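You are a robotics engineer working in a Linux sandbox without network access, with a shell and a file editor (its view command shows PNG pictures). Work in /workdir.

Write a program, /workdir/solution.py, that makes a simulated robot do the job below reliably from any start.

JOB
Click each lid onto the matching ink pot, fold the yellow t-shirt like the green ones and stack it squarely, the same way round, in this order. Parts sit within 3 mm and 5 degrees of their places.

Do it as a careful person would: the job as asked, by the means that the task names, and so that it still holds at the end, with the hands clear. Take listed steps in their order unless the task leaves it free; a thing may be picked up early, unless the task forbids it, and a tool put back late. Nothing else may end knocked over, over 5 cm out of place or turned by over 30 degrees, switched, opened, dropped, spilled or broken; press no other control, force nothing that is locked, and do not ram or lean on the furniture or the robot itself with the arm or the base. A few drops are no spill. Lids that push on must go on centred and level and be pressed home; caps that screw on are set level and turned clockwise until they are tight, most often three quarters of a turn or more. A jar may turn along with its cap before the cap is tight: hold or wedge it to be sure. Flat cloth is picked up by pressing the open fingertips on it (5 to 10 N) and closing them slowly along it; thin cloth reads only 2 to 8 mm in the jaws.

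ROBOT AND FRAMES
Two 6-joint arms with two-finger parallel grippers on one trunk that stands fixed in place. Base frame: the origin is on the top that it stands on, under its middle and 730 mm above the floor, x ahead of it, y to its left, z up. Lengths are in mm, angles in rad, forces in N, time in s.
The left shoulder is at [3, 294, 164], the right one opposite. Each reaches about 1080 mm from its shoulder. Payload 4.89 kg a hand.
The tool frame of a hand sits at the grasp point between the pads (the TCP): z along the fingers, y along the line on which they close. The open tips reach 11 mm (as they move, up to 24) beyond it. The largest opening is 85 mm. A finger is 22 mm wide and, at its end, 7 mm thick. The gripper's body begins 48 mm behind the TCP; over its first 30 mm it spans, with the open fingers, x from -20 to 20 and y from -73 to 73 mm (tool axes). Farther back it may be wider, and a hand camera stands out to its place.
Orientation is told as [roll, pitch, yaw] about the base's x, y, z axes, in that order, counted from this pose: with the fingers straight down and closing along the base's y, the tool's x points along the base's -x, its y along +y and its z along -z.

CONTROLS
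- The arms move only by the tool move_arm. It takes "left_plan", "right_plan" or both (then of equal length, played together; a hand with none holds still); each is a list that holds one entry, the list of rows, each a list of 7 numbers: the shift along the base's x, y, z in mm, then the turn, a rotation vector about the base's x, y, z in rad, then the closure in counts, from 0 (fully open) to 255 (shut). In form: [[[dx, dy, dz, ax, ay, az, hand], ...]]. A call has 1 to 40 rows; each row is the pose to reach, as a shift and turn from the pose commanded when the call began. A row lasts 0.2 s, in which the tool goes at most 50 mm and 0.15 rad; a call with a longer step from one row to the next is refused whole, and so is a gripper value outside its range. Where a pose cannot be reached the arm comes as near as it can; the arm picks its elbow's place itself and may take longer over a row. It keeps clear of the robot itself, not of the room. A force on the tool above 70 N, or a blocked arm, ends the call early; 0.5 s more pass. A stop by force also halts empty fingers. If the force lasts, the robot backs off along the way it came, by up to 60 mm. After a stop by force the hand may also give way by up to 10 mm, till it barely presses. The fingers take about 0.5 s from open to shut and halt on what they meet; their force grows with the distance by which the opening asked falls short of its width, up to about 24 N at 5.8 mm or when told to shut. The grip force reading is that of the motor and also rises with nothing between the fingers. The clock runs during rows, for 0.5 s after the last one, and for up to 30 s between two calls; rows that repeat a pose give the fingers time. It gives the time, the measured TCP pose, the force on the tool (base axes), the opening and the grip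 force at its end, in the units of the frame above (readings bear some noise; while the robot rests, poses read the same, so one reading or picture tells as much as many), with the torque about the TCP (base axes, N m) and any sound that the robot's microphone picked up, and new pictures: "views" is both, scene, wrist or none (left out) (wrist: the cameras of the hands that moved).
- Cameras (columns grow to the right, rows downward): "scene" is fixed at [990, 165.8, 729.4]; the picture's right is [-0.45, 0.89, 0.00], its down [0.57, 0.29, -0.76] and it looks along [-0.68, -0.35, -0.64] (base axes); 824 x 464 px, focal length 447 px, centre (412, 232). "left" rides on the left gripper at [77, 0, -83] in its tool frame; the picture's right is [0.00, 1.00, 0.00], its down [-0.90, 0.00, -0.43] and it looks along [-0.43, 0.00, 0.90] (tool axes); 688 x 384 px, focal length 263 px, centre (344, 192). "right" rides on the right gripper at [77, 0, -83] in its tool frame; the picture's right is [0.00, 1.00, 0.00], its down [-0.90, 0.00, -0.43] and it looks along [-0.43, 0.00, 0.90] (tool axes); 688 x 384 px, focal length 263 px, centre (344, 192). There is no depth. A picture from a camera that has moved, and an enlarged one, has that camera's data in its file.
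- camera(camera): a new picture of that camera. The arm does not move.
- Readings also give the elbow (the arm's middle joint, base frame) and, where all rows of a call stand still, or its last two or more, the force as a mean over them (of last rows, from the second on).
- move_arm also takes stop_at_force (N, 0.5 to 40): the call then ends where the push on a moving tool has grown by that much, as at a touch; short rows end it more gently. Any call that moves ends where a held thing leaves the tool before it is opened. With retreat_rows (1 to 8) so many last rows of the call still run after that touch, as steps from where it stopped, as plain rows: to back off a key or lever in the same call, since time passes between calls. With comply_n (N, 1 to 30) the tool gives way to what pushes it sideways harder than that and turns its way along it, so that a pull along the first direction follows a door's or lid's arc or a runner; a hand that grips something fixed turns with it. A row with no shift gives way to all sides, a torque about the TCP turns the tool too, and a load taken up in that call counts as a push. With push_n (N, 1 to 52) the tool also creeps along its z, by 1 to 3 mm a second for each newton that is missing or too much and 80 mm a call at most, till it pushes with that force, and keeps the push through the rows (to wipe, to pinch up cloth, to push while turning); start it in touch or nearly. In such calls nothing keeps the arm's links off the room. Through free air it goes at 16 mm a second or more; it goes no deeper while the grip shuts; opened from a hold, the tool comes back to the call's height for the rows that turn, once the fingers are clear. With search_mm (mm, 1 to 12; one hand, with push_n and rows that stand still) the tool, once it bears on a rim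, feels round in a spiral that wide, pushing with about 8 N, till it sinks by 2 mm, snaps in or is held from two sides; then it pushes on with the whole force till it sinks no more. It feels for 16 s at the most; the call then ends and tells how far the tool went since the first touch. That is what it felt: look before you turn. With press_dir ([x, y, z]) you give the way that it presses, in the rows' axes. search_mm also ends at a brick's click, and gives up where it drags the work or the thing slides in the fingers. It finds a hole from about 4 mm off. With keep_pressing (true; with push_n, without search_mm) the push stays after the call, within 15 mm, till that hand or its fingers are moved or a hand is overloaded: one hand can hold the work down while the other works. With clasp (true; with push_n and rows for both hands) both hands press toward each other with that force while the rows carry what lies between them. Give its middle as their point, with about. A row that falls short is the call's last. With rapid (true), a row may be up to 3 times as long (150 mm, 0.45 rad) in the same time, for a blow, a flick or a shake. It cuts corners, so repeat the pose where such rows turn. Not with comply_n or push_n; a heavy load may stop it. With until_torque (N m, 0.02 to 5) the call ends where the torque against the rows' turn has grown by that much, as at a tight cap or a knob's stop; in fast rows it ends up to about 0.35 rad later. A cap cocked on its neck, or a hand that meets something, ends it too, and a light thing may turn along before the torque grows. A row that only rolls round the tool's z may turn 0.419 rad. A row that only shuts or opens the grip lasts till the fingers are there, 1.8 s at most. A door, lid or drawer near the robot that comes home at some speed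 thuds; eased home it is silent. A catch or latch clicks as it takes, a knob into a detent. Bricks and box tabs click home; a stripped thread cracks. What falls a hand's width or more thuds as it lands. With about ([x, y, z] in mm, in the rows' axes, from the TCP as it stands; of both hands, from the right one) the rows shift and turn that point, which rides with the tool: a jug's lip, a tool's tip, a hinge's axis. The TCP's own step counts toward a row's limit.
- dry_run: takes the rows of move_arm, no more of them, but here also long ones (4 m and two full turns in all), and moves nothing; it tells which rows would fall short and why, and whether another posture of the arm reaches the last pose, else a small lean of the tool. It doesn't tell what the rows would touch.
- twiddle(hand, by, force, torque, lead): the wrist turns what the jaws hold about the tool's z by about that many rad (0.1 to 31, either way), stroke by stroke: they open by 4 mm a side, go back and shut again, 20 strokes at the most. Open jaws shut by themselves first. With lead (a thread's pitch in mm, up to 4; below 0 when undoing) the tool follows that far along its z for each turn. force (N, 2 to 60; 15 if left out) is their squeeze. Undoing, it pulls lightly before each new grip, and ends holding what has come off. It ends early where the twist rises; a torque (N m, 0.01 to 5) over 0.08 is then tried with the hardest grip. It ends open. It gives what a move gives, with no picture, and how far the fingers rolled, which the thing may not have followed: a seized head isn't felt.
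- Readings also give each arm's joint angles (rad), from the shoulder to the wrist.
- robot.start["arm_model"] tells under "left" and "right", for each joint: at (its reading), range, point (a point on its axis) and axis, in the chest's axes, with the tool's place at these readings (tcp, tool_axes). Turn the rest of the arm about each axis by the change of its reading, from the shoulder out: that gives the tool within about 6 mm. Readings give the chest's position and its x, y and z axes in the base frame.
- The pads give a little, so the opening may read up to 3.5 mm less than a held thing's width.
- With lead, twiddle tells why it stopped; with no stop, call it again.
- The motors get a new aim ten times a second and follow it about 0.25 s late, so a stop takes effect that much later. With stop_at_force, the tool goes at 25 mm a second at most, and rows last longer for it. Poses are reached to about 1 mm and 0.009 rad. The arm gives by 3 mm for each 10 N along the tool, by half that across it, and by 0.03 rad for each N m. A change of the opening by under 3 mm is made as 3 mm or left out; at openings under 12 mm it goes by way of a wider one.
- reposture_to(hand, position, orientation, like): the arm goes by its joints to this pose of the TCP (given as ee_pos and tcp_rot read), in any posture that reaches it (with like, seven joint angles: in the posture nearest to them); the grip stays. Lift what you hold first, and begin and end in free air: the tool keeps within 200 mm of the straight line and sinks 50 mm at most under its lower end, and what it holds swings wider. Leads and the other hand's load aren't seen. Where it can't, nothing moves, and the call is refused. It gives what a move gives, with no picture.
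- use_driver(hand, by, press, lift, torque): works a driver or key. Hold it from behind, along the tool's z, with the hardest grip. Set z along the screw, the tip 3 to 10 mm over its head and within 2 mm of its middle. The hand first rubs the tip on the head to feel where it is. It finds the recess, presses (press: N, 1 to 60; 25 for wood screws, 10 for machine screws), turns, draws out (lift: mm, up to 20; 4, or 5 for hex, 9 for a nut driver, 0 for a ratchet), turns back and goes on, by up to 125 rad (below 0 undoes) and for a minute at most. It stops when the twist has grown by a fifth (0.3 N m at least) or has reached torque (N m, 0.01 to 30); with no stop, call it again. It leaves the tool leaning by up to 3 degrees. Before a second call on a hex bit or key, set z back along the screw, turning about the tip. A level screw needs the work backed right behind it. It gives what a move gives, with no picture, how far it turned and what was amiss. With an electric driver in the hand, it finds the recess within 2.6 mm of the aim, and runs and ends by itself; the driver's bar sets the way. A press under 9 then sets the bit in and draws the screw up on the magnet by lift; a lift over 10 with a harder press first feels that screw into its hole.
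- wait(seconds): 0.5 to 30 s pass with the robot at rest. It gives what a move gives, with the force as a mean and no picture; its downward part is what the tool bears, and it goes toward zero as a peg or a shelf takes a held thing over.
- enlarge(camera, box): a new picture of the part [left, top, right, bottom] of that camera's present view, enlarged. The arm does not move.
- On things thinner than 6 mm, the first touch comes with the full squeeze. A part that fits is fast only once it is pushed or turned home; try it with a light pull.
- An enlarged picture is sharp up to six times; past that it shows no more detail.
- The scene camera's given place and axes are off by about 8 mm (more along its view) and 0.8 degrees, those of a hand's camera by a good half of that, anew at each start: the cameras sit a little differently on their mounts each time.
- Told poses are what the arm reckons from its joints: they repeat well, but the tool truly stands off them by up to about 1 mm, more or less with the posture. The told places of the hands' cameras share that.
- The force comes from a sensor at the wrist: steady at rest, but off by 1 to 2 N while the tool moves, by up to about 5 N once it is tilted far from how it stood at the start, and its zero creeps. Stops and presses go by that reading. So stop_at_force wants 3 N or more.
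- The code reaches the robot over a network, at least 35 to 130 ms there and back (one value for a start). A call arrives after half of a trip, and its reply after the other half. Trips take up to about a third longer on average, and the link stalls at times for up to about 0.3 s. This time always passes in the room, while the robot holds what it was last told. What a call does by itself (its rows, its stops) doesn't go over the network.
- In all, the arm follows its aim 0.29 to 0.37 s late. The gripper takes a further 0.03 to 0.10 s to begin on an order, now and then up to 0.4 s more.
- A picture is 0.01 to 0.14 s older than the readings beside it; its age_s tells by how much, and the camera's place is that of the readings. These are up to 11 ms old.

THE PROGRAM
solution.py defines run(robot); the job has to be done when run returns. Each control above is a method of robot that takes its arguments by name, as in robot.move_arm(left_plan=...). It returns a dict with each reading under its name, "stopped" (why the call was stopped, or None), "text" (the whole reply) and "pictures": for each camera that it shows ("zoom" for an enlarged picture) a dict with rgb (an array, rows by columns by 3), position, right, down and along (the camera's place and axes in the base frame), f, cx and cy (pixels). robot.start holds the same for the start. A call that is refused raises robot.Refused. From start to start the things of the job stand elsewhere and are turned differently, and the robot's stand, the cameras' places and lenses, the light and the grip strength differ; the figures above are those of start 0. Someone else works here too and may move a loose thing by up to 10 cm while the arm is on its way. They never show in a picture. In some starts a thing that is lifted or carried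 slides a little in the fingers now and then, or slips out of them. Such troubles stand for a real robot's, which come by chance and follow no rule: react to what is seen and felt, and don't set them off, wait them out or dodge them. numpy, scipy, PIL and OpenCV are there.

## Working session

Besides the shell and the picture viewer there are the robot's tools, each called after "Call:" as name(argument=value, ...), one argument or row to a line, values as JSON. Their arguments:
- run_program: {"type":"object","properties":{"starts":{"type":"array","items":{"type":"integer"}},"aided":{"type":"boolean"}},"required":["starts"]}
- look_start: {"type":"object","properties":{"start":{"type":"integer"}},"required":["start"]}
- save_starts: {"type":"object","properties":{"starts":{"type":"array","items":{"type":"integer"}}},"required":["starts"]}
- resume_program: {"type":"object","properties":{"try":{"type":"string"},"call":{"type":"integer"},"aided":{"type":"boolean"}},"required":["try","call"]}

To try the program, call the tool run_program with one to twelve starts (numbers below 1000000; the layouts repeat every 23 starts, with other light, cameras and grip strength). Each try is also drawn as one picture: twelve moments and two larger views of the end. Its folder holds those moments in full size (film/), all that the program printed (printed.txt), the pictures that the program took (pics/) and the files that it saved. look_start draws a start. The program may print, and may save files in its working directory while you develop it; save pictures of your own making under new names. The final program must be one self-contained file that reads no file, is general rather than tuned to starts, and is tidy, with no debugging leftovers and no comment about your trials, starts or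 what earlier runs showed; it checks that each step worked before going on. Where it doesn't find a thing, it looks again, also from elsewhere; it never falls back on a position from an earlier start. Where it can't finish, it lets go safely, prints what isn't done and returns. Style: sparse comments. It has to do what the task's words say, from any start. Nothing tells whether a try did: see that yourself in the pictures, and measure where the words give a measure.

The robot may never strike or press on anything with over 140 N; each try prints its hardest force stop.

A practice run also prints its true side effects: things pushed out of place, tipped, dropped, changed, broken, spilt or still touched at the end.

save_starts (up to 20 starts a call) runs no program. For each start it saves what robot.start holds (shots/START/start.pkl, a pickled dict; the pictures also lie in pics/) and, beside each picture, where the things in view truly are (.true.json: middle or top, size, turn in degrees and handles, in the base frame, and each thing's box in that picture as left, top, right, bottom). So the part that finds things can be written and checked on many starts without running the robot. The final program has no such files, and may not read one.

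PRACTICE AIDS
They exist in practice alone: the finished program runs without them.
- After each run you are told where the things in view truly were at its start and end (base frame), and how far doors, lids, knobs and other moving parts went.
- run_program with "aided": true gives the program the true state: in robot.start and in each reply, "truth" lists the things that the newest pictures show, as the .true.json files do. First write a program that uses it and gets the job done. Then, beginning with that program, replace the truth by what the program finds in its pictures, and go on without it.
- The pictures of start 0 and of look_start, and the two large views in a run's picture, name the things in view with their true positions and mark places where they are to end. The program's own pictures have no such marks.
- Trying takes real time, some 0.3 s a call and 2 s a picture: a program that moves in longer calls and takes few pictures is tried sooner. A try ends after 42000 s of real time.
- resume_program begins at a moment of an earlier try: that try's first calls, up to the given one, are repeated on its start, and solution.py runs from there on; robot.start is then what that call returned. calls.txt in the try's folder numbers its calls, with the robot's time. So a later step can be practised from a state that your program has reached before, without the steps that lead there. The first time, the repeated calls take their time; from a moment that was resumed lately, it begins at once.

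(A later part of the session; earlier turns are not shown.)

```bash
cd /workdir && cat src/g_job.py
```

```text
# ---------------------------------------------------------------- the shirt

FLAT = both_sides([*SHAPE, (0, HEM[1])])
HUNG = both_sides([(0, 0), (250, 0), (250, 45), (180, 75), (180, 400), (0, 400)])
HALF, WINGS = 91.0, 447.0
LAND, SHORT, SPAN, TRIES, FOLD, BITE = 9.0, 70.0, 425.0, 16, 226.0, 34.0
HEMIN, TAPER, SCOOP, HEMSCOOP, STIFF, ROUNDS = 17.0, 6.0, -0.03, -0.12, 12.0, 3


def cheapest(choices, enough=1.5):
    """The best of some (extra cost, function that plans a pinch), which are tried in their order."""
    best, least = None, np.inf
    for extra, plan, *purpose in sorted(choices, key=lambda choice: choice[0]):
        if least < extra + enough or np.isinf(extra):
            break
        choice = plan()
        if choice.cost + extra < least:
            best, least = choice, choice.cost + extra
            best.purpose = purpose and purpose[0]
    return best, least


class Shirt:
    def __init__(self, arms, pots):
        self.arms, self.pots = arms, pots
        self.table = self.spot = self.held = self.fetched = self.home = self.stacked = None
        self.goals = []

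    def plan(self, ways, shift=0.0, **options):
        return partial(pinch, self.arms, self.table.things(shift), *ways, **options)

    def ready(self, choices):
        """Brings the hands over the cloth for the best of some pinches that they can do; gives that pinch or None."""
        for _ in range(4):
            grip, cost = cheapest(choices)
            say('ready', cost)  # dev
            if grip is None or grip.approach():
                return grip
        return None

    # looking

    def picture(self, spot, distance, radius, hands=HANDS):
        hand = self.arms.view(at(spot, 0), distance, hands, radius=radius) or "scene"
        pic = self.arms.picture(hand)
        return {**pic, "robot": robot_pixels(self.arms, hand, pic)}

    def look(self, distance=570, radius=230, z=5.0, folded=False, tag=''):
        """The shirt's outline, seen whole if that can be done."""
        best = None
        for attempt in range(4):
            pic = self.picture(self.spot, distance + 40 * attempt, radius + 25 * attempt, HANDS[::1 if attempt % 2 else -1])
            shirt = find_shirt(pic, self.spot, z=z, folded=folded)
            devlook(self, tag, pic, shirt)  # dev
            if shirt is None:
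                seen = find_shirt(self.arms.picture("scene"), self.table.axes.neck, 650, 15.0)
                self.spot = self.table.axes.spot(350 * (attempt - 1), -150) if seen is None else seen.middle
                continue
            self.spot = shirt.middle
            best = shirt if best is None or shirt.cut < best.cut else best
            if best.cut < 25:
                break
        if best is None:
            raise Unfinished("the yellow shirt was not found")
        return best

    def look_pile(self, *spots):
        """Finds the pile near some spots, or near where it is reckoned to be."""
        best, most = None, 0.55
        for spot in spots or self.table.pile.lie.neck + 150 * np.vstack([0 * Z, RING[::20]]):
            for distance in (470, 500, 540):
                pic = self.picture(spot, distance, 150, HANDS[::-1])
                fit, lie = find_pile(pic, spot)
                devpile(self, fit, lie, pic)  # dev
                fit, spot = min(fit, 1.05 - min(norm(lie.neck - spot), 90) / 200), lie.neck
                if fit > most:
                    best, most = lie, fit
                if not 0.3 < fit < 0.7:
                    break
            if most >= 0.7:
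                break
        if best is None:
            raise Unfinished("the pile of green shirts was not found")
        self.table.pile = Pile(best)
        return best.neck

    def survey(self):
        scene = self.arms.picture("scene")
        mat = find_mat(scene)
        spots = [at(spot, 0) for spot in ((450, -250), (450, 200), (250, -600))]
        spot = mat.middle if mat else spots.pop(0)
        for _ in range(4):
            pic = self.picture(spot, 560, 270)
            mat = find_mat(pic, spot)
            if mat and norm(mat.middle - spot) < 70:
                break
            spot = mat.middle if mat else spots.pop(0) if spots else spot
        else:
            raise Unfinished("the table could not be made out")
        self.table = table = Table(rectangle(mat.outline), self.pots)
        _, inner, outer = find_edges(pic, table.axes, table.width / 2)
        table.front = inner + np.clip(outer - inner, 10, 60)
        say('table', table.axes.neck, np.degrees(table.axes.angle), table.length, table.width, inner, outer)  # dev
        self.home = self.look_pile(*(table.axes.spot(*spot) for spot in ((-350, 90), (-350, -200), (0, 0), (350, 0))))
        seen = find_shirt(scene, table.axes.neck, 650, 30.0)
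        self.spot = seen.middle if seen else table.axes.spot(-350, -200)
        self.choose_goals()

    def choose_goals(self):
        """Ranks the places at which the shirt could be folded."""
        table = self.table
        turns = np.radians([0, 7, 14, 21, -7])
        places = [(cost + 8 * abs(skew), goal) for skew in turns
                  for cost, goal in table.places(FLAT, both_sides([(200, 125), (135, 420)]), [np.pi - skew])[:2]]
        self.goals = sorted(((cost + self.fold_cost(goal), goal) for cost, goal in places), key=lambda goal: goal[0])
        say('goals', [(round(c, 1), g.neck[:2], round(np.degrees(g.angle - table.axes.angle))) for c, g in self.goals])  # dev

    def fold_cost(self, lie):
        cost = cheapest(self.half_choices(lie, {s: (s * HALF, HEM[1]) for s in (1, -1)}))[1]
        for s in (-1, 1):
            if np.isfinite(cost):
                cost += cheapest(self.side_choices(lie, s, lie.spot(s * CUFF[0], CUFF[1]), lie.spot(s * HEM[0], HEM[1]), 14.0), 3)[1]
        return min(cost, 60)

    # spreading

    def fetch(self, shirt, tip, outward):
        """Draws one tip of a heap out toward the middle of the table."""
        radial, floor = heading(tip - shirt.middle), self.table.floor(tip - 12 * outward)
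        goal = self.table.within_reach(tip, outward, shirt.middle)
        goal = goal + 20 * unit(self.table.axes.spot(100, 40) - goal)
        choices = []
        for skew in (0, 0.3, -0.3, 0.7, -0.7):
            first = radial - 1.13 + skew
            pick = tip - 12 * level(radial + 0.1) - 4 * level(first)
            near = pick + 0.15 * (goal - pick)
            via = (near + goal) / 2
            for base in BASES.values():
                via = via + max(0.0, 260 - norm((via - base)[:2])) * unit(at(via - base, 0))
            for share in (0.6, 0.2):
                last = first + share * wrap(heading(goal - shirt.middle) - radial)
                way = [stop(pick, floor, first), stop(near, floor + 64, first), stop(via, floor + 80, (first + last) / 2), stop(goal, 12, last)]
                choices.append((8 * abs(skew) + 5 * (0.6 - share), self.plan([way], opening=30, sweep=0)))
        grip = self.ready(choices)
        if grip is None:
            raise Unfinished("the shirt is out of reach")
        if grip.take():
            grip.move(25)
            self.fetched = at(grip.tips(grip.hands[0]), 0) + 20 * unit(goal - shirt.middle)
            self.spot = (goal + shirt.middle) / 2
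        grip.release(34)

    def hang_and_lay(self, grip, most):
        """Lifts, draws the edge between the hands taut, and lays the cloth; true if both hands kept hold of it."""
        if not (grip.take() and grip.move(40, 3) and (width := grip.stretch(most)) and grip.holding()):
            if grip.trail and grip.holders():
                self.fetched = at(grip.ways[grip.holders()[0]][0], 0)
            say('note', 'LOST')  # dev
            grip.undo()
            return False
        say('span', width, most)  # dev
        devpeek(self, 'hang', (grip.tips("left") + grip.tips("right")) / 2 - 200 * Z)  # dev
        grip.widen(width - (2 if width > most - 2 else 8))
        grip.move(18, 6, finish=True)
        laid = grip.move(20, finish=True)
        self.held = [at(grip.tips(h), 0) for h in HANDS]
        self.spot = at(np.mean([way[[4, -1], :2] for way in grip.ways.values()], (0, 1)), 0)
        grip.release()
        return laid

    def by_cuffs(self, picks, facing, span):
        """Lays the shirt on its front, its neck where it is to be, and draws out the rest by the hem."""
        choices = []
        for cost, goal in self.goals:
            end = goal.spot(-22, max(-40.0, goal.local(self.table.brink(goal, -50))[1]))
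            choices += [(cost + 3 * abs(a) + 3 * abs(b), self.plan(lay_ways(picks, facing, end, goal.angle + np.pi, True, 325, span, (a, b), SHORT),
                                                                 opening=34, sweep=0, inward=0.3, strict=5.0), goal)
                        for a in (0, 0.6, -0.6) for b in (0, 0.7, -0.7)]
        grip = self.ready(choices)
        if grip and self.hang_and_lay(grip, span) and norm(self.held[0] - self.held[1]) > span - 35:
            goal = grip.purpose
            shirt = self.look(500, 200, tag='T')
            edge = shirt.outline * [1, 1, 0]
            across, down = goal.local(edge)
            across = across - goal.local(shirt.middle)[0]
            hem = {s: edge[np.argmax(s * across + 1.5 * down - 999 * (s * across > HEM[0] + 30))] for s in (1, -1)}
            if abs((hem[1] - hem[-1]) @ goal.left - 2 * HEM[0]) < 60:
                self.draw_back(goal, hem, min(260.0, down.min() + HEM[1] + 90 - goal.local((hem[1] + hem[-1]) / 2)[1]), 100)
        return bool(grip)

    def by_edge(self, picks, facing, over, span, most, **options):
        """Lays the shirt out by any two points, if it can toward where it is to be folded."""
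        aside = self.table.places(HUNG, both_sides([(span / 2, 20), (span / 2, 380)]), np.arange(-4, 5) * 0.65)
        ends = [(cost, goal.spot(0, HEM[1] - 24), goal.angle) for cost, goal in self.goals if span < 300]
        ends += [(cost + 25 + 4 * abs(wrap(lie.angle - self.table.axes.angle)), lie.neck, lie.angle + np.pi) for cost, lie in aside]
        grip = self.ready([(cost, self.plan(lay_ways(picks, facing, end, angle, over, 415, span), inward=0.3, **options))
                           for cost, end, angle in ends])
        if grip:
            self.hang_and_lay(grip, most)
        return bool(grip)

    def by_tips(self, shirt, attempt):
        """Takes a crumpled shirt by two of its tips, or first draws one of them out."""
        axes = self.table.axes
        for tips in (shirt.tips(), [(p, unit(p - shirt.middle), 0.1) for p in shirt.outline[::20]]):
            tips = [tip for tip in tips if np.isfinite(self.table.floor(tip[0] - 12 * tip[1]))]
            if tips:
                break
        fetched, held, self.fetched, self.held = self.fetched, self.held, None, None
        if fetched is not None or held:
            first = min(tips, key=lambda tip: norm(tip[0] - (held[attempt % 2] if held else fetched)))
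            others = [tip for tip in tips if norm(tip[0] - first[0]) > 220]
            if others and held:
                normal = np.cross(Z, unit(held[0] - held[1]))
                second = max(others, key=lambda tip: abs((tip[0] - first[0]) @ normal) + 300 * tip[2])
                pair = sorted((first, second), key=lambda tip: -tip[0] @ (axes.left + 0.3 * axes.down))
                devpair(self, pair, attempt)  # dev
                picks = [tip - 20 * outward for tip, outward, _ in pair]
                if self.by_edge(picks, heading(picks[0] - picks[1]) - np.pi / 2, True, 380, 490, opening=46, sweep=0):
                    return
            elif others:
                second = max(others, key=lambda tip: unit(tip[0] - first[0]) @ axes.down)
                devpair(self, (first, second), attempt)  # dev
                picks = [first[0] - 15 * first[1], second[0] - 24 * second[1]]
                if self.by_cuffs(picks, heading(picks[0] - picks[1]) - np.pi / 2, WINGS):
                    return
        self.fetch(shirt, *max(tips, key=lambda tip: tip[0] @ (axes.left + 1.5 * axes.down))[:2])

    def drag(self, choices):
        grip = self.ready([(extra, self.plan(ways, inward=0.2, strict=1.0)) for extra, ways in choices])
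        if grip:
            if grip.take() and grip.move(16):
                self.spot = self.spot + 0.6 * at(np.mean([way[-1] - way[0] for way in grip.ways.values()], 0), 0)
            grip.release()
        return bool(grip)

    def draw_back(self, lie, hem, wanted, least):
        """Draws the shirt toward the robot by its hem, which unrolls what is turned under; true if there was room."""
        picks = np.array([hem[s] - 24 * s * lie.left - 24 * lie.down for s in (1, -1)])
        down = lie.local(picks)[1]
        even = picks + np.outer(down.mean() - down, lie.down) + np.outer([3, -3], lie.left)
        say('draw', wanted, down)  # dev
        return self.drag([((wanted - d) / 8, drag_ways(picks, even + d * lie.down, -lie.down))
                          for d in np.arange(wanted, min(wanted, least) - 1, -20)
                          if self.table.clearance(even + (d + 24) * lie.down).min() > -15])

    def draw_on(self, body, distance):
        """Draws the shirt away from the robot by its shoulders, which opens a pleat; true if the hands could do it."""
        lie = body.lie
        across, down = lie.local(body.shirt.points * [1, 1, 0])
        picks = np.array([lie.spot(u, extent(down, across, u)[0] + 24) for u in (105, -105)])
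        lift = np.clip(0.6 * body.short, 16, 110)
        say('forward', distance)  # dev
        return distance > 20 and self.drag([(extra, drag_ways(picks, picks - share * distance * lie.down, lie.down, lift))
                                            for extra, share in ((0, 1), (6, 0.7))])

    def smooth_sleeves(self, body):
        grip = self.ready([(0, self.plan(sleeve_ways(body.lie, body.cuff)))])
        if grip:
            if grip.take() and grip.move(40, 1):
                grip.move(8, ramp=1, stop_at_force=3.5)
            grip.release()
        return bool(grip)

    def flatten(self, body, drags):
        """One more pull at a shirt that lies on its front; false if none is needed or none can be made."""
        table, lie = self.table, body.lie
        ahead = table.front - 15 - table.axes.local(body.shirt.outline)[1].max()
        cost, goal = min(self.goals, key=lambda goal: goal[0] + 60 * abs(wrap(goal[1].angle - lie.angle)))
        behind = lie.local(body.shirt.outline)[1].min() + 8 - lie.local(goal.neck)[1]
        if body.flat(drags):
            if abs(behind) < 25 or self.fold_cost(lie) < cost + 5:
                return False
            return self.draw_on(body, min(behind, ahead)) if behind > 0 else self.draw_back(lie, body.hem, -behind, 20)
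        if body.rough < 9 or body.short > 130:
            wanted = body.short + 30
            if ahead > 0.7 * wanted and self.draw_on(body, min(ahead, max(wanted, behind))):
                return True
            return self.draw_back(lie, body.hem, max(wanted + 10 - ahead, 40), 30)
        wanted = 2 * (max(body.short, 0) + body.rough) + 15
        return self.draw_back(lie, body.hem, wanted, 0.6 * wanted if ahead > 50 else 30) or self.draw_on(body, min(ahead, wanted))

    def spread(self):
        """Lays the shirt out flat on its front, with its neck away from the robot."""
        smoothed, shorts = False, []
        for attempt in range(TRIES):
            shirt = self.look(*((450, 170, 8.0) if self.fetched is not None else () if attempt else (420, 130, 12.0)), tag='spread')
            body = Body(shirt)
            lie = body.lie
            say('body', round(body.fit, 2), np.round([body.short, body.rough]), body.print, round(body.span), shirt.area, lie.neck[:2], round(np.degrees(wrap(lie.angle - self.table.axes.angle - np.pi))))  # dev
            if body.fit < 0.86:
                self.by_tips(shirt, attempt)
                continue
            self.fetched, face_down = None, body.print < 400
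            if face_down and body.short < 200 and lie.down @ self.table.axes.down < -0.8:
                stuck = len(shorts) > 5 or len(shorts) > 1 and body.short > max(shorts[-2] - 12, 40)
                if not stuck and self.flatten(body, len(shorts)):
                    shorts.append(body.short)
                    continue
                if body.flat(6):
                    if body.span > SPAN or smoothed or not self.smooth_sleeves(body):
                        return body
                    smoothed = True
                    continue
            shorts = []
            if body.flat(6) and face_down and self.by_cuffs([body.cuff[s] - 22 * s * lie.left for s in (1, -1)], lie.angle + np.pi, WINGS + 25):
                continue
            picks = [body.hem[s] - 18 * s * lie.left - 24 * lie.down for s in (1, -1)]
            if not self.by_edge(picks, lie.angle + np.pi, not (face_down and body.flat(6)), 284, 350):
                self.by_tips(shirt, attempt)
        raise Unfinished("the shirt could not be spread out")

    # folding

    def side_choices(self, lie, s, cuff, hem, z):
        """Ways to fold in a side by its sleeve and its lower end, or by the one of these that still lies out."""
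        inward, choices = -s * lie.left, []
        out = [s * lie.local(p)[0] - HALF for p in (cuff, hem)]
        sleeves = [(2 * abs(a), [side_way(cuff + 32 * inward + 10 * lie.down, inward, 2 * out[0] - 66, z, a)])
                   for a in (0, 0.6, -0.6) if out[0] > 55]
        ends = [(up / 25 + 2 * abs(a), [side_way(hem + 26 * inward - (16 + up) * lie.down, inward, 2 * (out[1] + TAPER * (up == 0)) - 54, 11.0, a)])
                for up in (0, 50, 100) for a in (0, 0.6, -0.6) if out[1] > 40]
        for cost, upper in sleeves or [(0, [])]:
            choices += [(cost + more, self.plan(upper + lower)) for more, lower in ends or [(0, [])] if upper + lower]
        return choices

    def half_choices(self, lie, corners):
        return [(slide / 30 + 3 * (scoop == 0), self.plan(half_ways(lie, corners, slide, scoop), opening=46, inward=0.3, strict=1.5))
                for slide in (0, 50) for scoop in (HEMSCOOP, 0)]

    def tuck_choices(self, shirt, lie):
        """Ways to draw in the place at which the strip bulges most."""
        lie, length, width = box_of(shirt, lie)
        across, down = lie.local(shirt.outline * [1, 1, 0])
        k = np.abs(across).argmax()
        bulge, inward = abs(across[k]) - np.clip(width / 2, HALF - 6, HALF + 3), -np.sign(across[k]) * lie.left
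        pick = lie.spot(across[k], np.clip(down[k], 45, length - 20)) + 22 * inward
        say('bulge', bulge, across[k], down[k], width)  # dev
        return [(2 * abs(a), self.plan([side_way(pick, inward, 2 * bulge + 4, 18.0, a)])) for a in (0, 0.6, -0.6) if bulge > 12]

    def fold_in(self, choices):
        grip = self.ready(choices)
        if grip is None:
            return False
        if grip.take():
            for hand, way in grip.ways.items():
                # where only the upper ply is caught, the lower one lags behind
                if self.arms.width(hand) < 2.9 and norm(way[-1, :2] - way[0, :2]) < 130:
                    way[:, :2] += np.outer(np.linspace(0, 14, len(way)), unit(way[-1, :2] - way[0, :2]))
            grip.move(22, finish=True)
        grip.release(floor=6)
        return True

    def fold_sides(self, body):
        """Folds both sides in; gives the strip that this leaves."""
        lie, shirt = body.lie, body.shirt
        for s, z in ((-1, 12.0), (1, 18.0)):
            for _ in range(3):
                cuff, hem = marks_of(shirt, lie)
                choices = self.side_choices(lie, s, cuff[s], hem[s], z)
                if not choices:
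                    break
                if not self.fold_in(choices):
                    raise Unfinished("a side of the shirt is out of reach")
                shirt = self.look(tag='side')
        for _ in range(3):
            if not self.fold_in(self.tuck_choices(shirt, lie)):
                break
            shirt = self.look(tag='side')
        return shirt

    def fold_half(self, shirt, lie):
        """Folds the hem up to the shoulders; false if the strip has lost its shape."""
        for _ in range(4):
            lie, length, width = box_of(shirt, lie)
            lie = Lie(lie.spot(0, 8.0), lie.angle)
            corners = corners_of(shirt, lie)
            say('strip', length, width, corners)  # dev
            if length < 380 or abs(width - 2 * HALF) > 35:
                return False
            grip = self.ready(self.half_choices(lie, corners))
            if grip is None:
                raise Unfinished("the shirt's hem is out of reach")
            if grip.take(9, 12) and grip.move(28, len(grip.ways["left"]) - 5):
                apart = min(width - 28, corners[1][0] - corners[-1][0] - 2)
                grip.widen(min(apart, grip.stretch(apart)))
                devpeek(self, 'halfway', (grip.tips('left') + grip.tips('right')) / 2 - 70 * Z, 150)  # dev
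                if grip.move(28):
                    grip.release(30, 13)
                    self.spot = lie.spot(0, FOLD / 2)
                    return True
            grip.undo()
            shirt = self.look(tag='side')
        return False

    # stacking

    def shove_choices(self, start, toward, distance):
        """Ways to slide the pile, from where its middle is, along one of its axes with the open fingertips."""
        pile, choices = self.table.pile, []
        face = start - ((pile.length if abs(toward @ pile.lie.down) > 0.7 else pile.width) / 2 + 6) * toward
        for flip, pitch in ((0, 0.12), (0, 0.3), (0, 0.55), (np.pi, 0.12), (np.pi, 0.3), (np.pi, 0.55), (np.pi, 0.8)):
            r = lean(tool(heading(toward) + flip), toward, pitch)
            p = face - 11 * (np.cos(pitch) + np.sin(pitch)) * toward + (5 + 11 * (np.cos(pitch) + np.sin(pitch))) * Z
            way = np.array([p + u * toward + z * Z for u, z in ((-30, 110), (-22, 0), (distance / 2, 0), (distance, 0), (distance - 25, 110))])
            for hand in HANDS:
                cost, parking = self.arms.rate(hand, way[None], r)
                choices.append((cost[0] + 6 * abs(pitch - 0.3) + flip / 3, hand, parking[0], way, r))
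        return sorted((choice for choice in choices if np.isfinite(choice[0])), key=lambda choice: choice[0])

    def shove(self, shift):
        """Slides the pile; true if the hand went all the way."""
        arms, pile = self.arms, self.table.pile
        toward, distance = unit(shift), norm(shift)
        if distance < 10:
            return True
        for _, hand, parking, way, r in self.shove_choices(pile.lie.neck, toward, distance):
            if arms.enter(hand, way[0], r, parking, 0.0) and arms.possible({hand: [(p, r, 0.0) for p in way[1:]]}):
                down = arms.go(hand, (way[1],), step=5, stop_at_force=5) or arms.pos(hand)[2] < way[1, 2] + 8
                done = down and arms.go(hand, (way[1] + 30 * toward,), step=8) and arms.go(hand, (way[3],), step=16)
                pile.lie = Lie(pile.lie.neck + max(0.0, distance + (arms.pos(hand) - way[3]) @ toward) * toward, pile.lie.angle)
                say('shove', hand, done, shift, arms.force(hand), odd(arms.last))  # dev
                back = arms.pos(hand) - 24 * down * toward
                arms.go(hand, (back,), (at(back, way[0, 2]),), step=25)
                return done
        return False

    def stack_plan(self, lie, corners, shift=0.0):
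        pile, length = self.table.pile, (corners[1][1] + corners[-1][1]) / 2
        goal = Lie(pile.lie.spot(0, 4 - length / 2) + shift, pile.lie.angle)
        return self.plan(stack_ways(lie, corners, goal, pile.top), shift, opening=BITE + 14, inward=0.2, stiff=STIFF)

    def bundle(self, lie, tag):
        """The folded shirt: its outline, its axes from the neck, and the corners of its fold."""
        floor = Pile.top * bool(self.stacked)
        shirt = self.look(415 + floor, 150, 15 + floor, True, tag=tag)
        lie, length, width = box_of(shirt, lie)
        lie = Lie(lie.spot(0, 8.0), lie.angle)
        say('bundle', length, width, corners_of(shirt, lie))  # dev
        return shirt, lie, corners_of(shirt, lie)

    def moves_of_pile(self, shirt, lie, corners):
        """The two pushes, toward the robot and then sideways, that bring the pile within reach of both hands."""
        pile = self.table.pile
        side = pile.lie.left * np.sign((shirt.middle - pile.lie.neck) @ pile.lie.left)
        others = np.vstack([shirt.outline, BASES["right"] + 110 * RING])
        best, least = None, np.inf
        for extra, back, over in sorted((u / 130 + v / 70 + (v > 0), v, u) for u in (0, *range(60, 461, 20)) for v in range(0, 271, 30)):
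            first, second = -back * pile.lie.down, over * side
            end = pile.lie.neck + first + second
            if extra + 1.5 > least or min(pile.distance(others - first - u * second).min() for u in (0, 0.5, 1)) < 12:
                continue
            cost = extra + self.stack_plan(lie, corners, first + second + 14 * (pile.lie.down - side))().cost
            for start, shift in ((pile.lie.neck, first), (end - second, second), (end, -second), (end - second, -first)):
                if cost < least and norm(shift) > 0:
                    cost += min((choice[0] for choice in self.shove_choices(start, unit(shift), norm(shift))), default=np.inf) / 2
            if cost < least:
                best, least = (first, second), cost
        say('moves', least, best)  # dev
        if best is None:
            raise Unfinished("both hands cannot reach the pile")
        return best

    def return_pile(self):
        for _ in range(5):
            pile = self.table.pile
            shift = self.home - pile.lie.neck
            if norm(shift) < 20:
                return
            for axis in (pile.lie.left, pile.lie.down):
                self.shove((shift @ axis) * axis)
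            self.find_stack()
        if norm(self.home - self.table.pile.lie.neck) > 40:
            raise Unfinished("the pile is not back in its place")

    def find_stack(self):
        """Finds the pile again, by the yellow shirt if that lies on it."""
        pile = self.table.pile
        if self.stacked:
            self.spot = pile.lie.neck
            shirt, lie, _ = self.bundle(pile.lie, 'home')
            pile.lie = Lie(shirt.middle - self.stacked[0], lie.angle - self.stacked[1])
        else:
            self.look_pile()

    def misfit(self, shirt, lie):
        """How far the stacked shirt lies off the pile, and how far it is from neat, both as shares of what will do."""
        pile = self.table.pile
        size = np.array([pile.width + 3, pile.length + 4])
        lie, length, width = box_of(shirt, lie)
        collar = collar_of(shirt, lie)
        outline = np.array(pile.lie.local(shirt.outline))
        edges = np.array([outline.max(1), -outline.min(1)]) - size / 2
        out = np.abs(lie.local(shirt.outline)[0]).max() - width / 2
        place = max(np.abs(edges).max() / 25, abs(wrap(lie.angle - pile.lie.angle)) / 0.19)
        shape = max(*np.abs(size - [width, length]) / 25, out / 15, 2 if collar is None else abs(lie.local(collar)[0]) / 32)
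        say('misfit', edges.ravel(), round(np.degrees(wrap(lie.angle - pile.lie.angle))), round(width), round(length), round(out), collar is not None and round(lie.local(collar)[0]))  # dev
        return place, shape

    def stack(self, lie):
        """Turns the folded shirt over onto the pile, and lays it again if it is askew; true if it lies there neatly."""
        shirt, lie, corners = self.bundle(lie, 'half')
        drift = self.look_pile() - self.home
        self.home = self.home + max(0.0, norm(drift) - 25) * unit(drift)
        place = shape = np.inf
        for attempt in range(4):
            size = np.array(corners[1]) + corners[-1] * np.array([-1, 1])
            if abs(size[0] - 2 * HALF) > 45 or abs(size[1] / 2 - FOLD) > 50:
                break
            if not self.stacked:
                all(map(self.shove, self.moves_of_pile(shirt, lie, corners)))
                self.look_pile()
            pile = self.table.pile
            grip = self.ready([(0, self.stack_plan(lie, corners))])
            if grip is None:
                continue
            if grip.take(9, 12) and min(map(self.arms.width, HANDS)) > 3 and grip.move(22, 3):
                devpeek(self, 'carry', (grip.tips('left') + grip.tips('right')) / 2 - 90 * Z, 170)  # dev
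                grip.move(16, finish=True)
                grip.release(30, pile.top)
                self.spot, lie, self.stacked = pile.lie.neck, pile.lie, (0.0, 0.0)
            else:
                grip.undo()
            shirt, lie, corners = self.bundle(lie, 'end' if self.stacked else 'half')
            if self.stacked:
                devtruth(self, 'laid')  # dev
                self.stacked = shirt.middle - pile.lie.neck, lie.angle - pile.lie.angle
                place, shape = self.misfit(shirt, lie)
                say('note', 'M%.2f/%.2f' % (place, shape))  # dev
                if place < 0.85 + 0.1 * attempt or shape > 1.1:
                    break
        return max(place, shape) < 1.1

    def put_away(self):
        self.survey()
        for _ in range(ROUNDS):
            body, self.stacked = self.spread(), None
            if self.fold_half(self.fold_sides(body), body.lie):
                try:
                    if self.stack(body.lie):
                        return
                finally:
                    self.return_pile()
        raise Unfinished("the shirt does not lie neatly folded on the pile")
```

```bash
cd /workdir && cat src/d_see.py src/f_shirt.py
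```

```text
# ---------------------------------------------------------------- seeing cloth

CELL = 2.0


def read(grid, image, points):
    """The values, at some points, of a map that lies on a level grid."""
    cells = np.moveaxis((np.asarray(points)[..., :2] - grid[0, 0, :2]) / CELL, -1, 0)
    return ndimage.map_coordinates(image, cells.reshape(2, -1), order=1, mode="nearest").reshape(cells.shape[1:])


class Patch:
    """A region of the table, as a mask over a level grid."""

    def __init__(self, mask, grid, rgb, seen):
        self.mask, self.grid, self.rgb = mask, grid, rgb
        self.cut = CELL * (ndimage.binary_dilation(mask) & ~mask & ~ndimage.binary_erosion(seen)).sum()
        self.points = grid[mask]
        self.area = len(self.points) * CELL ** 2
        self.middle = self.points.mean(0)
        cells = max(cv2.findContours(mask.astype(np.uint8), cv2.RETR_EXTERNAL, cv2.CHAIN_APPROX_NONE)[0], key=len)[:, 0]
        self.outline = grid[cells[:, 1], cells[:, 0]]
        self.depths = CELL * (ndimage.distance_transform_edt(mask) - ndimage.distance_transform_edt(~mask))

    def depth(self, points):
        """How far points lie inside the outline."""
        return read(self.grid, self.depths, points)

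    def tips(self, radius=36.0):
        """The corners and lobes of the outline, as (tip, outward direction, how far it stands out)."""
        near = norm(self.outline[:, None] - self.points[None, ::3]) < radius
        inward = (near @ self.points[::3]) / near.sum(1)[:, None] - self.outline
        sharp = ndimage.gaussian_filter1d(0.5 - near.sum(1) * 3 * CELL ** 2 / (np.pi * radius ** 2), 2, mode="wrap")
        peaks = np.flatnonzero((sharp == ndimage.maximum_filter1d(sharp, 25, mode="wrap")) & (sharp > 0.09))
        return [(self.outline[k], -unit(inward[k]), sharp[k]) for k in peaks]


def blob(mask, seed, size=3):
    """The part of a mask that hangs together with a cell, without threads and holes."""
    labels = ndimage.label(cv2.morphologyEx(mask.astype(np.uint8), cv2.MORPH_OPEN, np.ones((size, size))))[0]
    return ndimage.binary_fill_holes((labels == labels[seed]) & (labels > 0))


def from_above(pic, middle, half, z):
    """A picture laid on a level grid: the grid, its colours, their logarithms, and where it is seen."""
    grid = plan_grid(middle, (half, half), CELL, z)
    pixels = project(pic, grid)
    rgb = sample(pic["rgb"], pixels)
    logs = np.moveaxis(np.log(cv2.GaussianBlur(rgb.astype(np.float32), None, 0.7) + 8), -1, 0)
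    seen = inside(pic, pixels, 1)
    if "robot" in pic:
        seen &= sample(pic["robot"], pixels) == 0
    return grid, rgb, logs, seen


def find_shirt(pic, middle, half=480, z=5.0, folded=False):
    """The yellow shirt in a picture, or None; when it is folded, its print may reach its edge."""
    grid, rgb, (r, g, b), seen = from_above(pic, middle, half, z)
    glare = np.minimum(0.56 + (rgb @ [0, 1, -0.78] - 116) / 70, 0.9)
    yellow = np.where(rgb[..., 0] > 246, glare, g - b - 1.2 * np.abs(r - g - 0.15)) * seen
    broad = cv2.GaussianBlur(np.clip(yellow, 0.25, 1), None, 9)
    seed = np.unravel_index(broad.argmax(), broad.shape)
    if broad[seed] < 0.5:
        return None
    mask = yellow > 0.66 * np.median(yellow[broad > 0.85 * broad[seed]])
    mask = blob(cv2.morphologyEx(mask.astype(np.uint8), cv2.MORPH_CLOSE, np.ones((3, 3))), seed)
    if folded:
        mask = blob(cv2.morphologyEx(mask.astype(np.uint8), cv2.MORPH_CLOSE, cv2.getStructuringElement(cv2.MORPH_ELLIPSE, (41, 41))), seed)
    return Patch(mask, grid, rgb, seen) if mask.sum() * CELL ** 2 > 12000 else None


def rectangle(points):
    """The smallest rectangle round some points: its middle, the direction of its long side, its length and width."""
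    middle, size, angle = cv2.minAreaRect(points[:, :2].astype(np.float32))
    return at(middle, 0), np.radians(angle + 90 * (size[1] > size[0])), max(size), min(size)


def find_mat(pic, middle=(480, -230), half=560):
    """The green cutting mat in a picture, or None."""
    grid, rgb, (r, g, b), seen = from_above(pic, middle, half, 0.0)
    green = cv2.medianBlur(np.minimum(g - r, 3 * (g - b) + 0.3).astype(np.float32), 5) * seen
    broad = cv2.GaussianBlur(np.clip(green, 0, 1), None, 25)
    seed = np.unravel_index(broad.argmax(), broad.shape)
    mask = blob(green > 0.55 * broad[seed], seed, 7)
    return Patch(mask, grid, rgb, seen) if broad[seed] > 0.2 and mask.sum() * CELL ** 2 > 90000 else None


def find_edges(pic, axes, near):
    """The far edges of the mat, which is about so far ahead along some axes, and of the table: their axes and distances."""
    best = (-1.0,)
    for skew in np.arange(-0.05, 0.051, 0.005):
        lie = Lie(axes.spot(0, near), axes.angle + skew)
        across, ahead = np.meshgrid(np.arange(-250, 251, 4.0), np.arange(-45, 126, 1.0))
        pixels = project(pic, lie.spot(across, ahead))
        seen = inside(pic, pixels, 2) & (sample(pic["robot"], pixels) == 0)
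        change = ndimage.gaussian_filter(np.log(sample(pic["rgb"], pixels) + 8.0), (1.5, 3, 0), (1, 0, 0))
        mat, step = ((np.minimum(x, 0.05) * seen).sum(1) / np.maximum(seen.sum(1), 30)
                     for x in (np.maximum(change[..., 0] - change[..., 1], 0), norm(change)))
        k = mat[:90].argmax()
        j = k + 11 + step[k + 11:k + 75].argmax()
        best = max(best, (mat[k] + step[j], lie.angle, near + ahead[k, 0], near + ahead[j, 0]))
    return best[1:]


def best_match(read, depth, step, middle, reach, angles):
    """Where a shape, given as the depth inside it on a grid, fits a map best: how well, and the axes at the grid's middle."""
    inner, outer = (depth > 0) & (depth < 28), (depth < 0) & (depth > -28)
    weights = (inner / inner.sum() - outer / outer.sum()).astype(np.float32)
    (rows, columns), more = np.array(depth.shape) // 2, int(reach / step)
    down, across = step * np.mgrid[-rows - more:rows + more + 1, -columns - more:columns + more + 1]
    found = []
    for angle in angles:
        grid = Lie(middle, angle).spot(across, down)
        match = cv2.matchTemplate(read(grid).astype(np.float32), weights, cv2.TM_CCORR)
        row, column = np.unravel_index(match.argmax(), match.shape)
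        found.append((match.max(), Lie(grid[row + rows, column + columns], angle)))
    return max(found, key=lambda fit: fit[0])


def outside(across, down, width, length):
    """How far points lie outside an oblong about the origin."""
    u, v = np.abs(across) - width / 2, np.abs(down) - length / 2
    return np.hypot(np.maximum(u, 0), np.maximum(v, 0)) + np.minimum(np.maximum(u, v), 0)


class Pile:
    """The folded shirts, with axes from their middle toward their fold."""
    width, length, top = 186.0, 224.0, 42.0

    def __init__(self, lie):
        self.lie = lie

    def distance(self, points):
        return outside(*self.lie.local(points), self.width, self.length)


def find_pile(pic, middle):
    """The pile of pale green shirts in a picture: how well it shows, from 0 to 1, and its axes."""
    grid, rgb, (r, g, b), seen = from_above(pic, middle, 400, Pile.top)
    colours = np.dstack([cv2.medianBlur(g - r, 3), cv2.medianBlur(r - b, 3)])
    own, lie = np.array([0.16, 0.0]), Lie(middle, 0.0)
    searches = (((0.13, 0.19), 6, 260, np.arange(30) * np.pi / 30), (0.11, 3, 60, np.arange(60) * np.pi / 60),
                (0.11, 1, 6, np.arange(-5, 6) * 0.008))
    for leeway, step, reach, turns in searches:
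        like = np.where(seen, np.clip(2 - 1.5 * (np.abs(colours - own) / leeway).max(-1), 0, 1), 0.5)
        down, across = np.mgrid[-132:133:step, -120:121:step]
        fit, lie = best_match(partial(read, grid, like), -outside(across, down - 7, 181, 206), step, lie.neck, reach, lie.angle + turns)
        on = Pile(lie).distance(grid) < -20
        own = np.median(colours[on], 0)
        if ((colours[on][:, 0] > own[0] + 0.08) * lie.local(grid[on])[1]).sum() < 0:
            lie = Lie(lie.spot(0, 14), lie.angle + np.pi)
    return fit, lie


def extent(values, where, at_about):
    """The least and the greatest of the values that lie nearest to some line."""
    off = np.abs(where - at_about)
    near = values[off < off.min() + 3]
    return near.min(), near.max()


def centred(cells, lie, rows):
    """Axes turned and shifted onto the middle line of some rows of cells, and the width of these."""
    across, down = lie.local(cells)
    sides = np.array([extent(across, down, row) for row in rows])
    slope, offset, *_ = theilslopes(sides.mean(1), rows, method="joint")
    return Lie(lie.spot(offset, 0.0), lie.angle + np.arctan(slope)), np.median(np.diff(sides)) + CELL


def box_of(patch, lie):
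    """The axes, from the middle of its upper end, the length and the width of an oblong that lies roughly along some axes."""
    cells = patch.points * [1, 1, 0]
    for _ in range(2):
        down = lie.local(cells)[1]
        lie, width = centred(cells, lie, np.linspace(down.min() + 45, down.max() - 35, 12))
    across, down = lie.local(patch.outline * [1, 1, 0])
    upper = down[np.abs(across) < 60].min() - CELL / 2
    lower = np.median(down[(np.abs(across) < 70) & (down > down.max() - 40)]) + CELL / 2
    return Lie(lie.spot(0, upper), lie.angle), lower - upper, width


def corners_of(patch, lie):
    """Across and down along some axes, the two lower corners of an oblong."""
    across, down = lie.local(patch.points * [1, 1, 0])
    corners = {}
    for s in (1, -1):
        side, end = np.percentile(s * across, 99), down.max()
        for _ in range(2):
            end = np.median([extent(down, s * across, side - u)[1] for u in (10, 16, 22)])
            side = np.median([extent(s * across, down, end - u)[1] for u in (15, 25, 35)])
        corners[s] = (s * (side + CELL / 2), end + CELL / 2)
    return corners


SHAPE = np.array([(44, -8), (130, 32), (228, 115), (180, 185), (158, 172), (160, 435)], float)
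CUFF, HEM = SHAPE[2], SHAPE[5]
NECK = np.array([(0, 13), (24, 10), (48, -8), (62, 3), (130, 36)], float)


class Lie:
    """A shirt's own axes: across from its middle line, and down from its neck toward its hem."""

    def __init__(self, neck, angle):
        self.neck, self.angle, self.down, self.left = at(neck, 0), angle, level(angle), level(angle + np.pi / 2)

    def spot(self, across, down):
        return self.neck + np.multiply.outer(across, self.left) + np.multiply.outer(down, self.down)

    def local(self, points):
        return (points - self.neck) @ self.left, (points - self.neck) @ self.down


def neck_of(cells, lie):
    """Where the line of neck and shoulders fits the upper edge of some cells, across and down, and how much of it is missing."""
    across, down = lie.local(cells)
    columns = np.arange(-170, 171, 4.0)
    edge = np.array([extent(down, across, u)[0] for u in columns])
    fits = []
    for middle in range(-50, 51, 2):
        near = np.abs(columns - middle) < 116
        rest = edge[near] - np.interp(np.abs(columns[near] - middle), *NECK.T)
        rest -= np.clip(np.polyfit(columns[near], rest, 1)[0], -0.1, 0.1) * (columns[near] - middle)
        top = np.median(rest)
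        fits.append((np.abs(rest - top).mean(), middle, top, np.percentile(rest - top, 95)))
    return min(fits)[1:]


def collar_of(shirt, lie):
    """Where the bowed seam of the collar's front has its middle, near the start of some axes; None if it does not show."""
    light = np.log(shirt.rgb[..., 1] + 8.0)
    seam = np.sqrt(np.clip(ndimage.grey_closing(light, 4) - light, 0, 0.15)) * (shirt.depths > 5)
    middles = lie.spot(*np.mgrid[-70:71:2.0, -20:51:2.0].reshape(2, -1))
    bow = np.array([level(lie.angle + a) for a in np.linspace(-1.15, 1.15, 40)])
    match = (read(shirt.grid, seam, middles[:, None] + 54 * bow) - read(shirt.grid, seam, middles[:, None] + 61 * bow)).mean(1)
    say('collar', match.max())  # dev
    return middles[match.argmax()] if match.max() > 0.11 else None


def marks_of(shirt, lie):
    """On each side, the outermost points of a shirt's upper part and of its lower end."""
    edge = shirt.outline * [1, 1, 0]
    across, down = lie.local(edge)
    return ({s: edge[np.argmax(s * across - 0.25 * down - 999 * (down > 250))] for s in (1, -1)},
            {s: edge[np.argmax(s * across + down - 999 * (s * across > HEM[0] + 30))] for s in (1, -1)})


class Body:
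    """The lower end of the shirt, found as a U in its outline, and the marks that can be told from it."""

    def __init__(self, shirt):
        across, up = np.meshgrid(np.arange(-196, 197, 4.0), np.arange(-36, 181, 4.0))
        depth = np.minimum(HEM[0] - 3 - np.abs(across), up)
        inner, outer = (depth > 2) & (depth < 30), depth < -6
        template = (inner / inner.sum() - outer / outer.sum()).astype(np.float32)
        x, y = np.meshgrid(np.arange(-360, 361, 4.0), np.arange(-360, 361, 4.0))
        self.fit = -1.0
        for angle in np.arange(90) * np.pi / 45:
            grid = Lie(shirt.middle, angle).spot(x, -y)
            match = cv2.matchTemplate((shirt.depth(grid) > 0).astype(np.float32), template, cv2.TM_CCORR)
            row, column = np.unravel_index(match.argmax(), match.shape)
            if match[row, column] > self.fit:
                self.fit, lie = match[row, column], Lie(grid[row + 9, column + 49] - HEM[1] * level(angle), angle)
        cells = shirt.points * [1, 1, 0]
        self.short = self.rough = np.inf
        if self.fit > 0.8:
            lie = centred(cells, lie, np.linspace(235, 385, 10))[0]
            across, down = lie.local(cells)
            lie = Lie(lie.spot(0, np.median([extent(down, across, u)[1] for u in range(-125, 126, 50)]) - HEM[1]), lie.angle)
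            middle, self.short, self.rough = neck_of(cells, lie)
            if self.flat(6):
                neck = lie.spot(middle, self.short)
                lie = Lie(neck, heading(lie.spot(0, HEM[1]) - neck))
        self.cuff, self.hem = marks_of(shirt, lie)
        self.lie, self.shirt, self.span = lie, shirt, (self.cuff[1] - self.cuff[-1]) @ lie.left
        r, g, b = np.log(shirt.rgb[shirt.depths > 8] + 8.0).T
        self.print = CELL ** 2 * ((g - r > np.median(g - r) + 0.07) & (r < np.median(r) - 0.2)).sum()

    def flat(self, lenience):
        return self.short < 21 + 3 * lenience and self.rough < 9 + lenience


FINGER = np.array([(215, 228), (254, 228), (254, 275), (225, 358), (180, 384), (0, 384), (0, 365), (40, 332), (125, 315), (170, 270)])


def robot_pixels(arms, camera, pic):
    """The pixels of a camera's whole picture that show the robot."""
    mask = np.zeros(pic["rgb"].shape[:2], np.uint8)
    if camera in HANDS:
        cv2.fillPoly(mask, [FINGER.astype(np.int32), ([688, 0] + [-1, 1] * FINGER).astype(np.int32)], 1)
    bodies = [part(limbs(h, arms.angles(h))[2], slice(0, 7 if h == camera else None)) for h in HANDS]
    for first, second, radii in [(a[0], b[0], r) for a, b, r in bodies] + [MAST]:
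        for a, b, radius in zip(first, second, radii):
            for centre in np.linspace(a, b, int(norm(b - a) / 15) + 2):
                ray = unit(centre - pic["position"])
                u = unit(np.cross(ray, pic["right"] + 0.3 * pic["down"]))
                rim = centre + 1.1 * radius * np.array([np.cos(t) * u + np.sin(t) * np.cross(ray, u) for t in np.arange(10) * np.pi / 5])
                if ((rim - pic["position"]) @ pic["along"]).min() > 15:
                    cv2.fillConvexPoly(mask, project(pic, rim).astype(np.int32), 1)
    return mask


# ---------------------------------------------------------------- the shirt's ways

def lay_ways(picks, facing, end, angle, over, hang, span, skews=(0, 0), short=0.0):
    """Two hands' stops that lift the cloth by two points and draw it out over the table toward an end.

    With over, the hands go on across where the cloth lay. With short, they come down so much sooner and more steeply."""
    d, middle = level(angle), at(np.mean(picks, 0), 0)
    later = facing + wrap(angle + np.pi * (not over) - facing)
    apart = min(norm(picks[0] - picks[1]) / 2, span / 2 - 40)
    run = hang + 55 - short
    ways = []
    for pick, skew in zip(picks, skews):
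        side, sign = np.sign((pick - middle) @ level(facing + np.pi / 2)), 1 if over else -1
        first, across = side * level(facing + np.pi / 2), side * level(later + np.pi / 2)
        mid = (facing + later) / 2
        ways.append([stop(pick, 0, facing + skew), stop((pick + middle + apart * first) / 2, 0.45 * hang, facing + skew / 2),
                     stop((middle + end - run * d) / 2 + side * apart * level(mid + np.pi / 2), hang + 20, mid, 0.15 * sign),
                     stop(end - run * d + apart * across, hang + 30, later, 0.3 * sign),
                     *(stop(end + (s - run) * d + span / 2 * across, z, later, t * sign) for s, z, t in
                       ((0, hang + 30, 0.3), (35, hang - 5, 0.3), (110, hang - 55, 0.3), (hang - 75, 145, 0.3), (run, 12, 0.6)))])
    return ways


def drag_ways(picks, ends, inward, lift=16.0):
    """Stops that draw the cloth over the table by an edge."""
    return [[stop(pick + u * (end - pick), z, heading(inward), tilt)
             for u, z, tilt in ((0, 0, SCOOP), (0.12, lift, -0.2), (0.8, lift, -0.4), (1, 8, -0.6))]
            for pick, end in zip(picks, ends)]


def sleeve_ways(lie, cuffs):
    """Stops that draw both sleeves out flat."""
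    ways = []
    for s in (1, -1):
        facing = heading(-s * lie.left)
        start, end = (p - 28 * s * lie.left + 10 * lie.down for p in (cuffs[s], lie.spot(s * CUFF[0], CUFF[1])))
        ways.append([stop(start, 0, facing), stop(start, 12, facing, -0.15), stop(end, 8, facing, -0.45)])
    return ways


def side_way(pick, inward, distance, z, skew):
    """Stops that fold a point of one side in."""
    way = arc(pick, pick + distance * inward, heading(inward), 0.37 * distance + 7, z, 0.6)
    way[:, 3] += np.linspace(skew, 0.6 * skew, len(way))
    way[0, 4] = SCOOP
    return way


def half_ways(lie, corners, slide, scoop):
    """Stops that take the strip by the corners of its hem, draw it on by some mm, and bring the hem to the shoulders."""
    half, ways = (corners[1][0] - corners[-1][0]) / 2, []
    for s, (across, down) in corners.items():
        pick, end = lie.spot(across - s * HEMIN, down - 32), lie.spot(s * (half - HEMIN), 2 * FOLD + 10 - down + slide)
        way = arc(pick + slide * lie.down, end, lie.angle + np.pi, 135, 26, 0.6)
        ways.append([stop(pick, 0, way[0, 3], scoop), *[way[0] + [0, 0, 14, 0, 0]] * (slide > 0), *way[1:]])
    return ways


def stack_ways(lie, corners, goal, top):
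    """Stops that lift the folded shirt by its fold and draw it over the pile, its neck to come where some axes begin."""
    sign = 1 if lie.down @ goal.down < 0 else -1
    floor, hang, facing = top * (sign < 0), (corners[1][1] + corners[-1][1]) / 2 - 3, lie.angle + np.pi
    later = facing + wrap(goal.angle - facing, np.pi)
    drawn = ((hang + 45, hang + top + 10, 0), (hang + 45, hang, 0.1), (hang - 15, hang + top - 90, 0.25),
             (0.45 * hang, top + 75, 0.45), (20, top + 26, 0.6), (0, top + 13, 0.6))
    ways = []
    for s, (across, down) in corners.items():
        pick, end = lie.spot(across - 17 * s, down - BITE), goal.spot(sign * (17 * s - across), down - BITE + LAND)
        ways.append([stop(pick, floor, facing), stop(pick - 0.25 * hang * lie.down, 0.62 * hang + floor, facing),
                     stop(pick - 0.6 * hang * lie.down, hang + top + 10, facing),
                     *(stop(end - back * goal.down, z, later, sign * tilt) for back, z, tilt in drawn)])
    return ways


class Table:
    """Where cloth may lie: on and behind the mat, clear of the pile, the pots and the robot."""

    def __init__(self, mat, pots):
        middle, angle, self.length, self.width = mat
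        angle += np.pi / 2 if level(angle + np.pi / 2) @ (middle - BASES["right"] / 2) > 0 else -np.pi / 2
        self.axes, self.pots, self.front, self.pile = Lie(middle, angle), np.array(pots).reshape(-1, 3), self.width / 2, None

    def things(self, shift=0.0):
        """The pots and the pile, this perhaps shifted, as capsules."""
        pile, z = self.pile, self.pile.top / 2
        across = np.linspace(-1, 1, 5) * (pile.width / 2 - z + 5)
        ends = [np.vstack([pile.lie.spot(across, 0 * across + s * (pile.length / 2 - z + 7)) + shift + z * Z,
                           self.pots * [1, 1, 0] + (21 + s) * Z]) for s in (1, -1)]
        return *ends, np.r_[[z] * 5, [22.0] * len(self.pots)]

    def floor(self, point):
        """The height of what bears the cloth at a point; NaN where fingers are not to go down."""
        beside = self.pile.distance(point)
        if abs(beside) < 28 or any(norm((point - pot)[:2]) < 65 for pot in self.pots) or self.axes.local(point)[1] > self.front - 15:
            return np.nan
        return self.pile.top * (beside < 0)

    def clearance(self, points):
        across, ahead = self.axes.local(points)
        spare = [self.front - 8 - ahead, ahead + self.width / 2 + 260, self.length / 2 + 35 - across, self.length / 2 + 60 + across,
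                 self.pile.distance(points) - 20, norm(points[..., :2]) - 75]
        spare += [norm((points - base)[..., :2]) - 100 for base in BASES.values()]
        spare += [norm((points - pot)[..., :2]) - 50 for pot in self.pots]
        return np.min(spare, 0)

    def places(self, shape, grips, turns):
        """Lies in which a shape is clear and both arms are likely to reach some points, the best first."""
        offsets = np.stack(np.meshgrid(np.arange(-160, 181, 10.0), np.arange(-260, 121, 10.0)), -1).reshape(-1, 2)
        middles = self.axes.spot(*offsets.T)
        found = []
        for angle in self.axes.angle + np.array(turns):
            lie = Lie(-shape[:, 1].mean() * level(angle), angle)
            spare = self.clearance(middles[:, None] + lie.spot(*shape.T)).min(1)
            points = (middles[:, None] + lie.spot(*grips.T))[..., :2]
            reach = np.stack([norm(points - base[:2]) for base in BASES.values()] + [norm(points) + 60])
            cost = (np.maximum(20 - spare, 0) / 18) ** 2 + ((np.maximum(360 - reach, 0) / 110) ** 2).sum(0).max(1)
            cost += ((np.maximum(reach[:2] - 780, 0) / 160) ** 2).sum(0).max(1)
            cost[spare < -2] = np.inf
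            for _ in range(3):
                k = cost.argmin()
                if np.isfinite(cost[k]):
                    found.append((cost[k], Lie(middles[k] + lie.neck, angle)))
                cost[norm(middles - middles[k]) < 45] = np.inf
        return sorted(found, key=lambda place: place[0])

    def within_reach(self, tip, outward, middle):
        """A free spot that both hands reach, to which a short drag draws a tip out of a heap."""
        spots = self.axes.spot(*np.mgrid[-400:400:10.0, -400:300:10.0].reshape(2, -1))
        reach = [norm((spots - base)[:, :2]) for base in BASES.values()]
        excess = np.max([np.max(reach, 0) - 880, 310 - np.min(reach, 0), 60 - self.clearance(spots), 290 - norm(spots - middle)], 0)
        return spots[np.argmin(norm(spots - tip - 60 * outward) + 5 * np.maximum(excess, 0))]

    def brink(self, lie, beyond):
        """Where the middle line of some axes passes the table's edge by so many mm."""
        return lie.spot(0, (self.front + beyond - self.axes.local(lie.neck)[1]) / (lie.down @ self.axes.down))


def both_sides(points):
    points = along(np.array(points, float), np.arange(0, len(points) - 0.9, 1 / 3))
    return np.vstack([points, points * [-1, 1]])
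```

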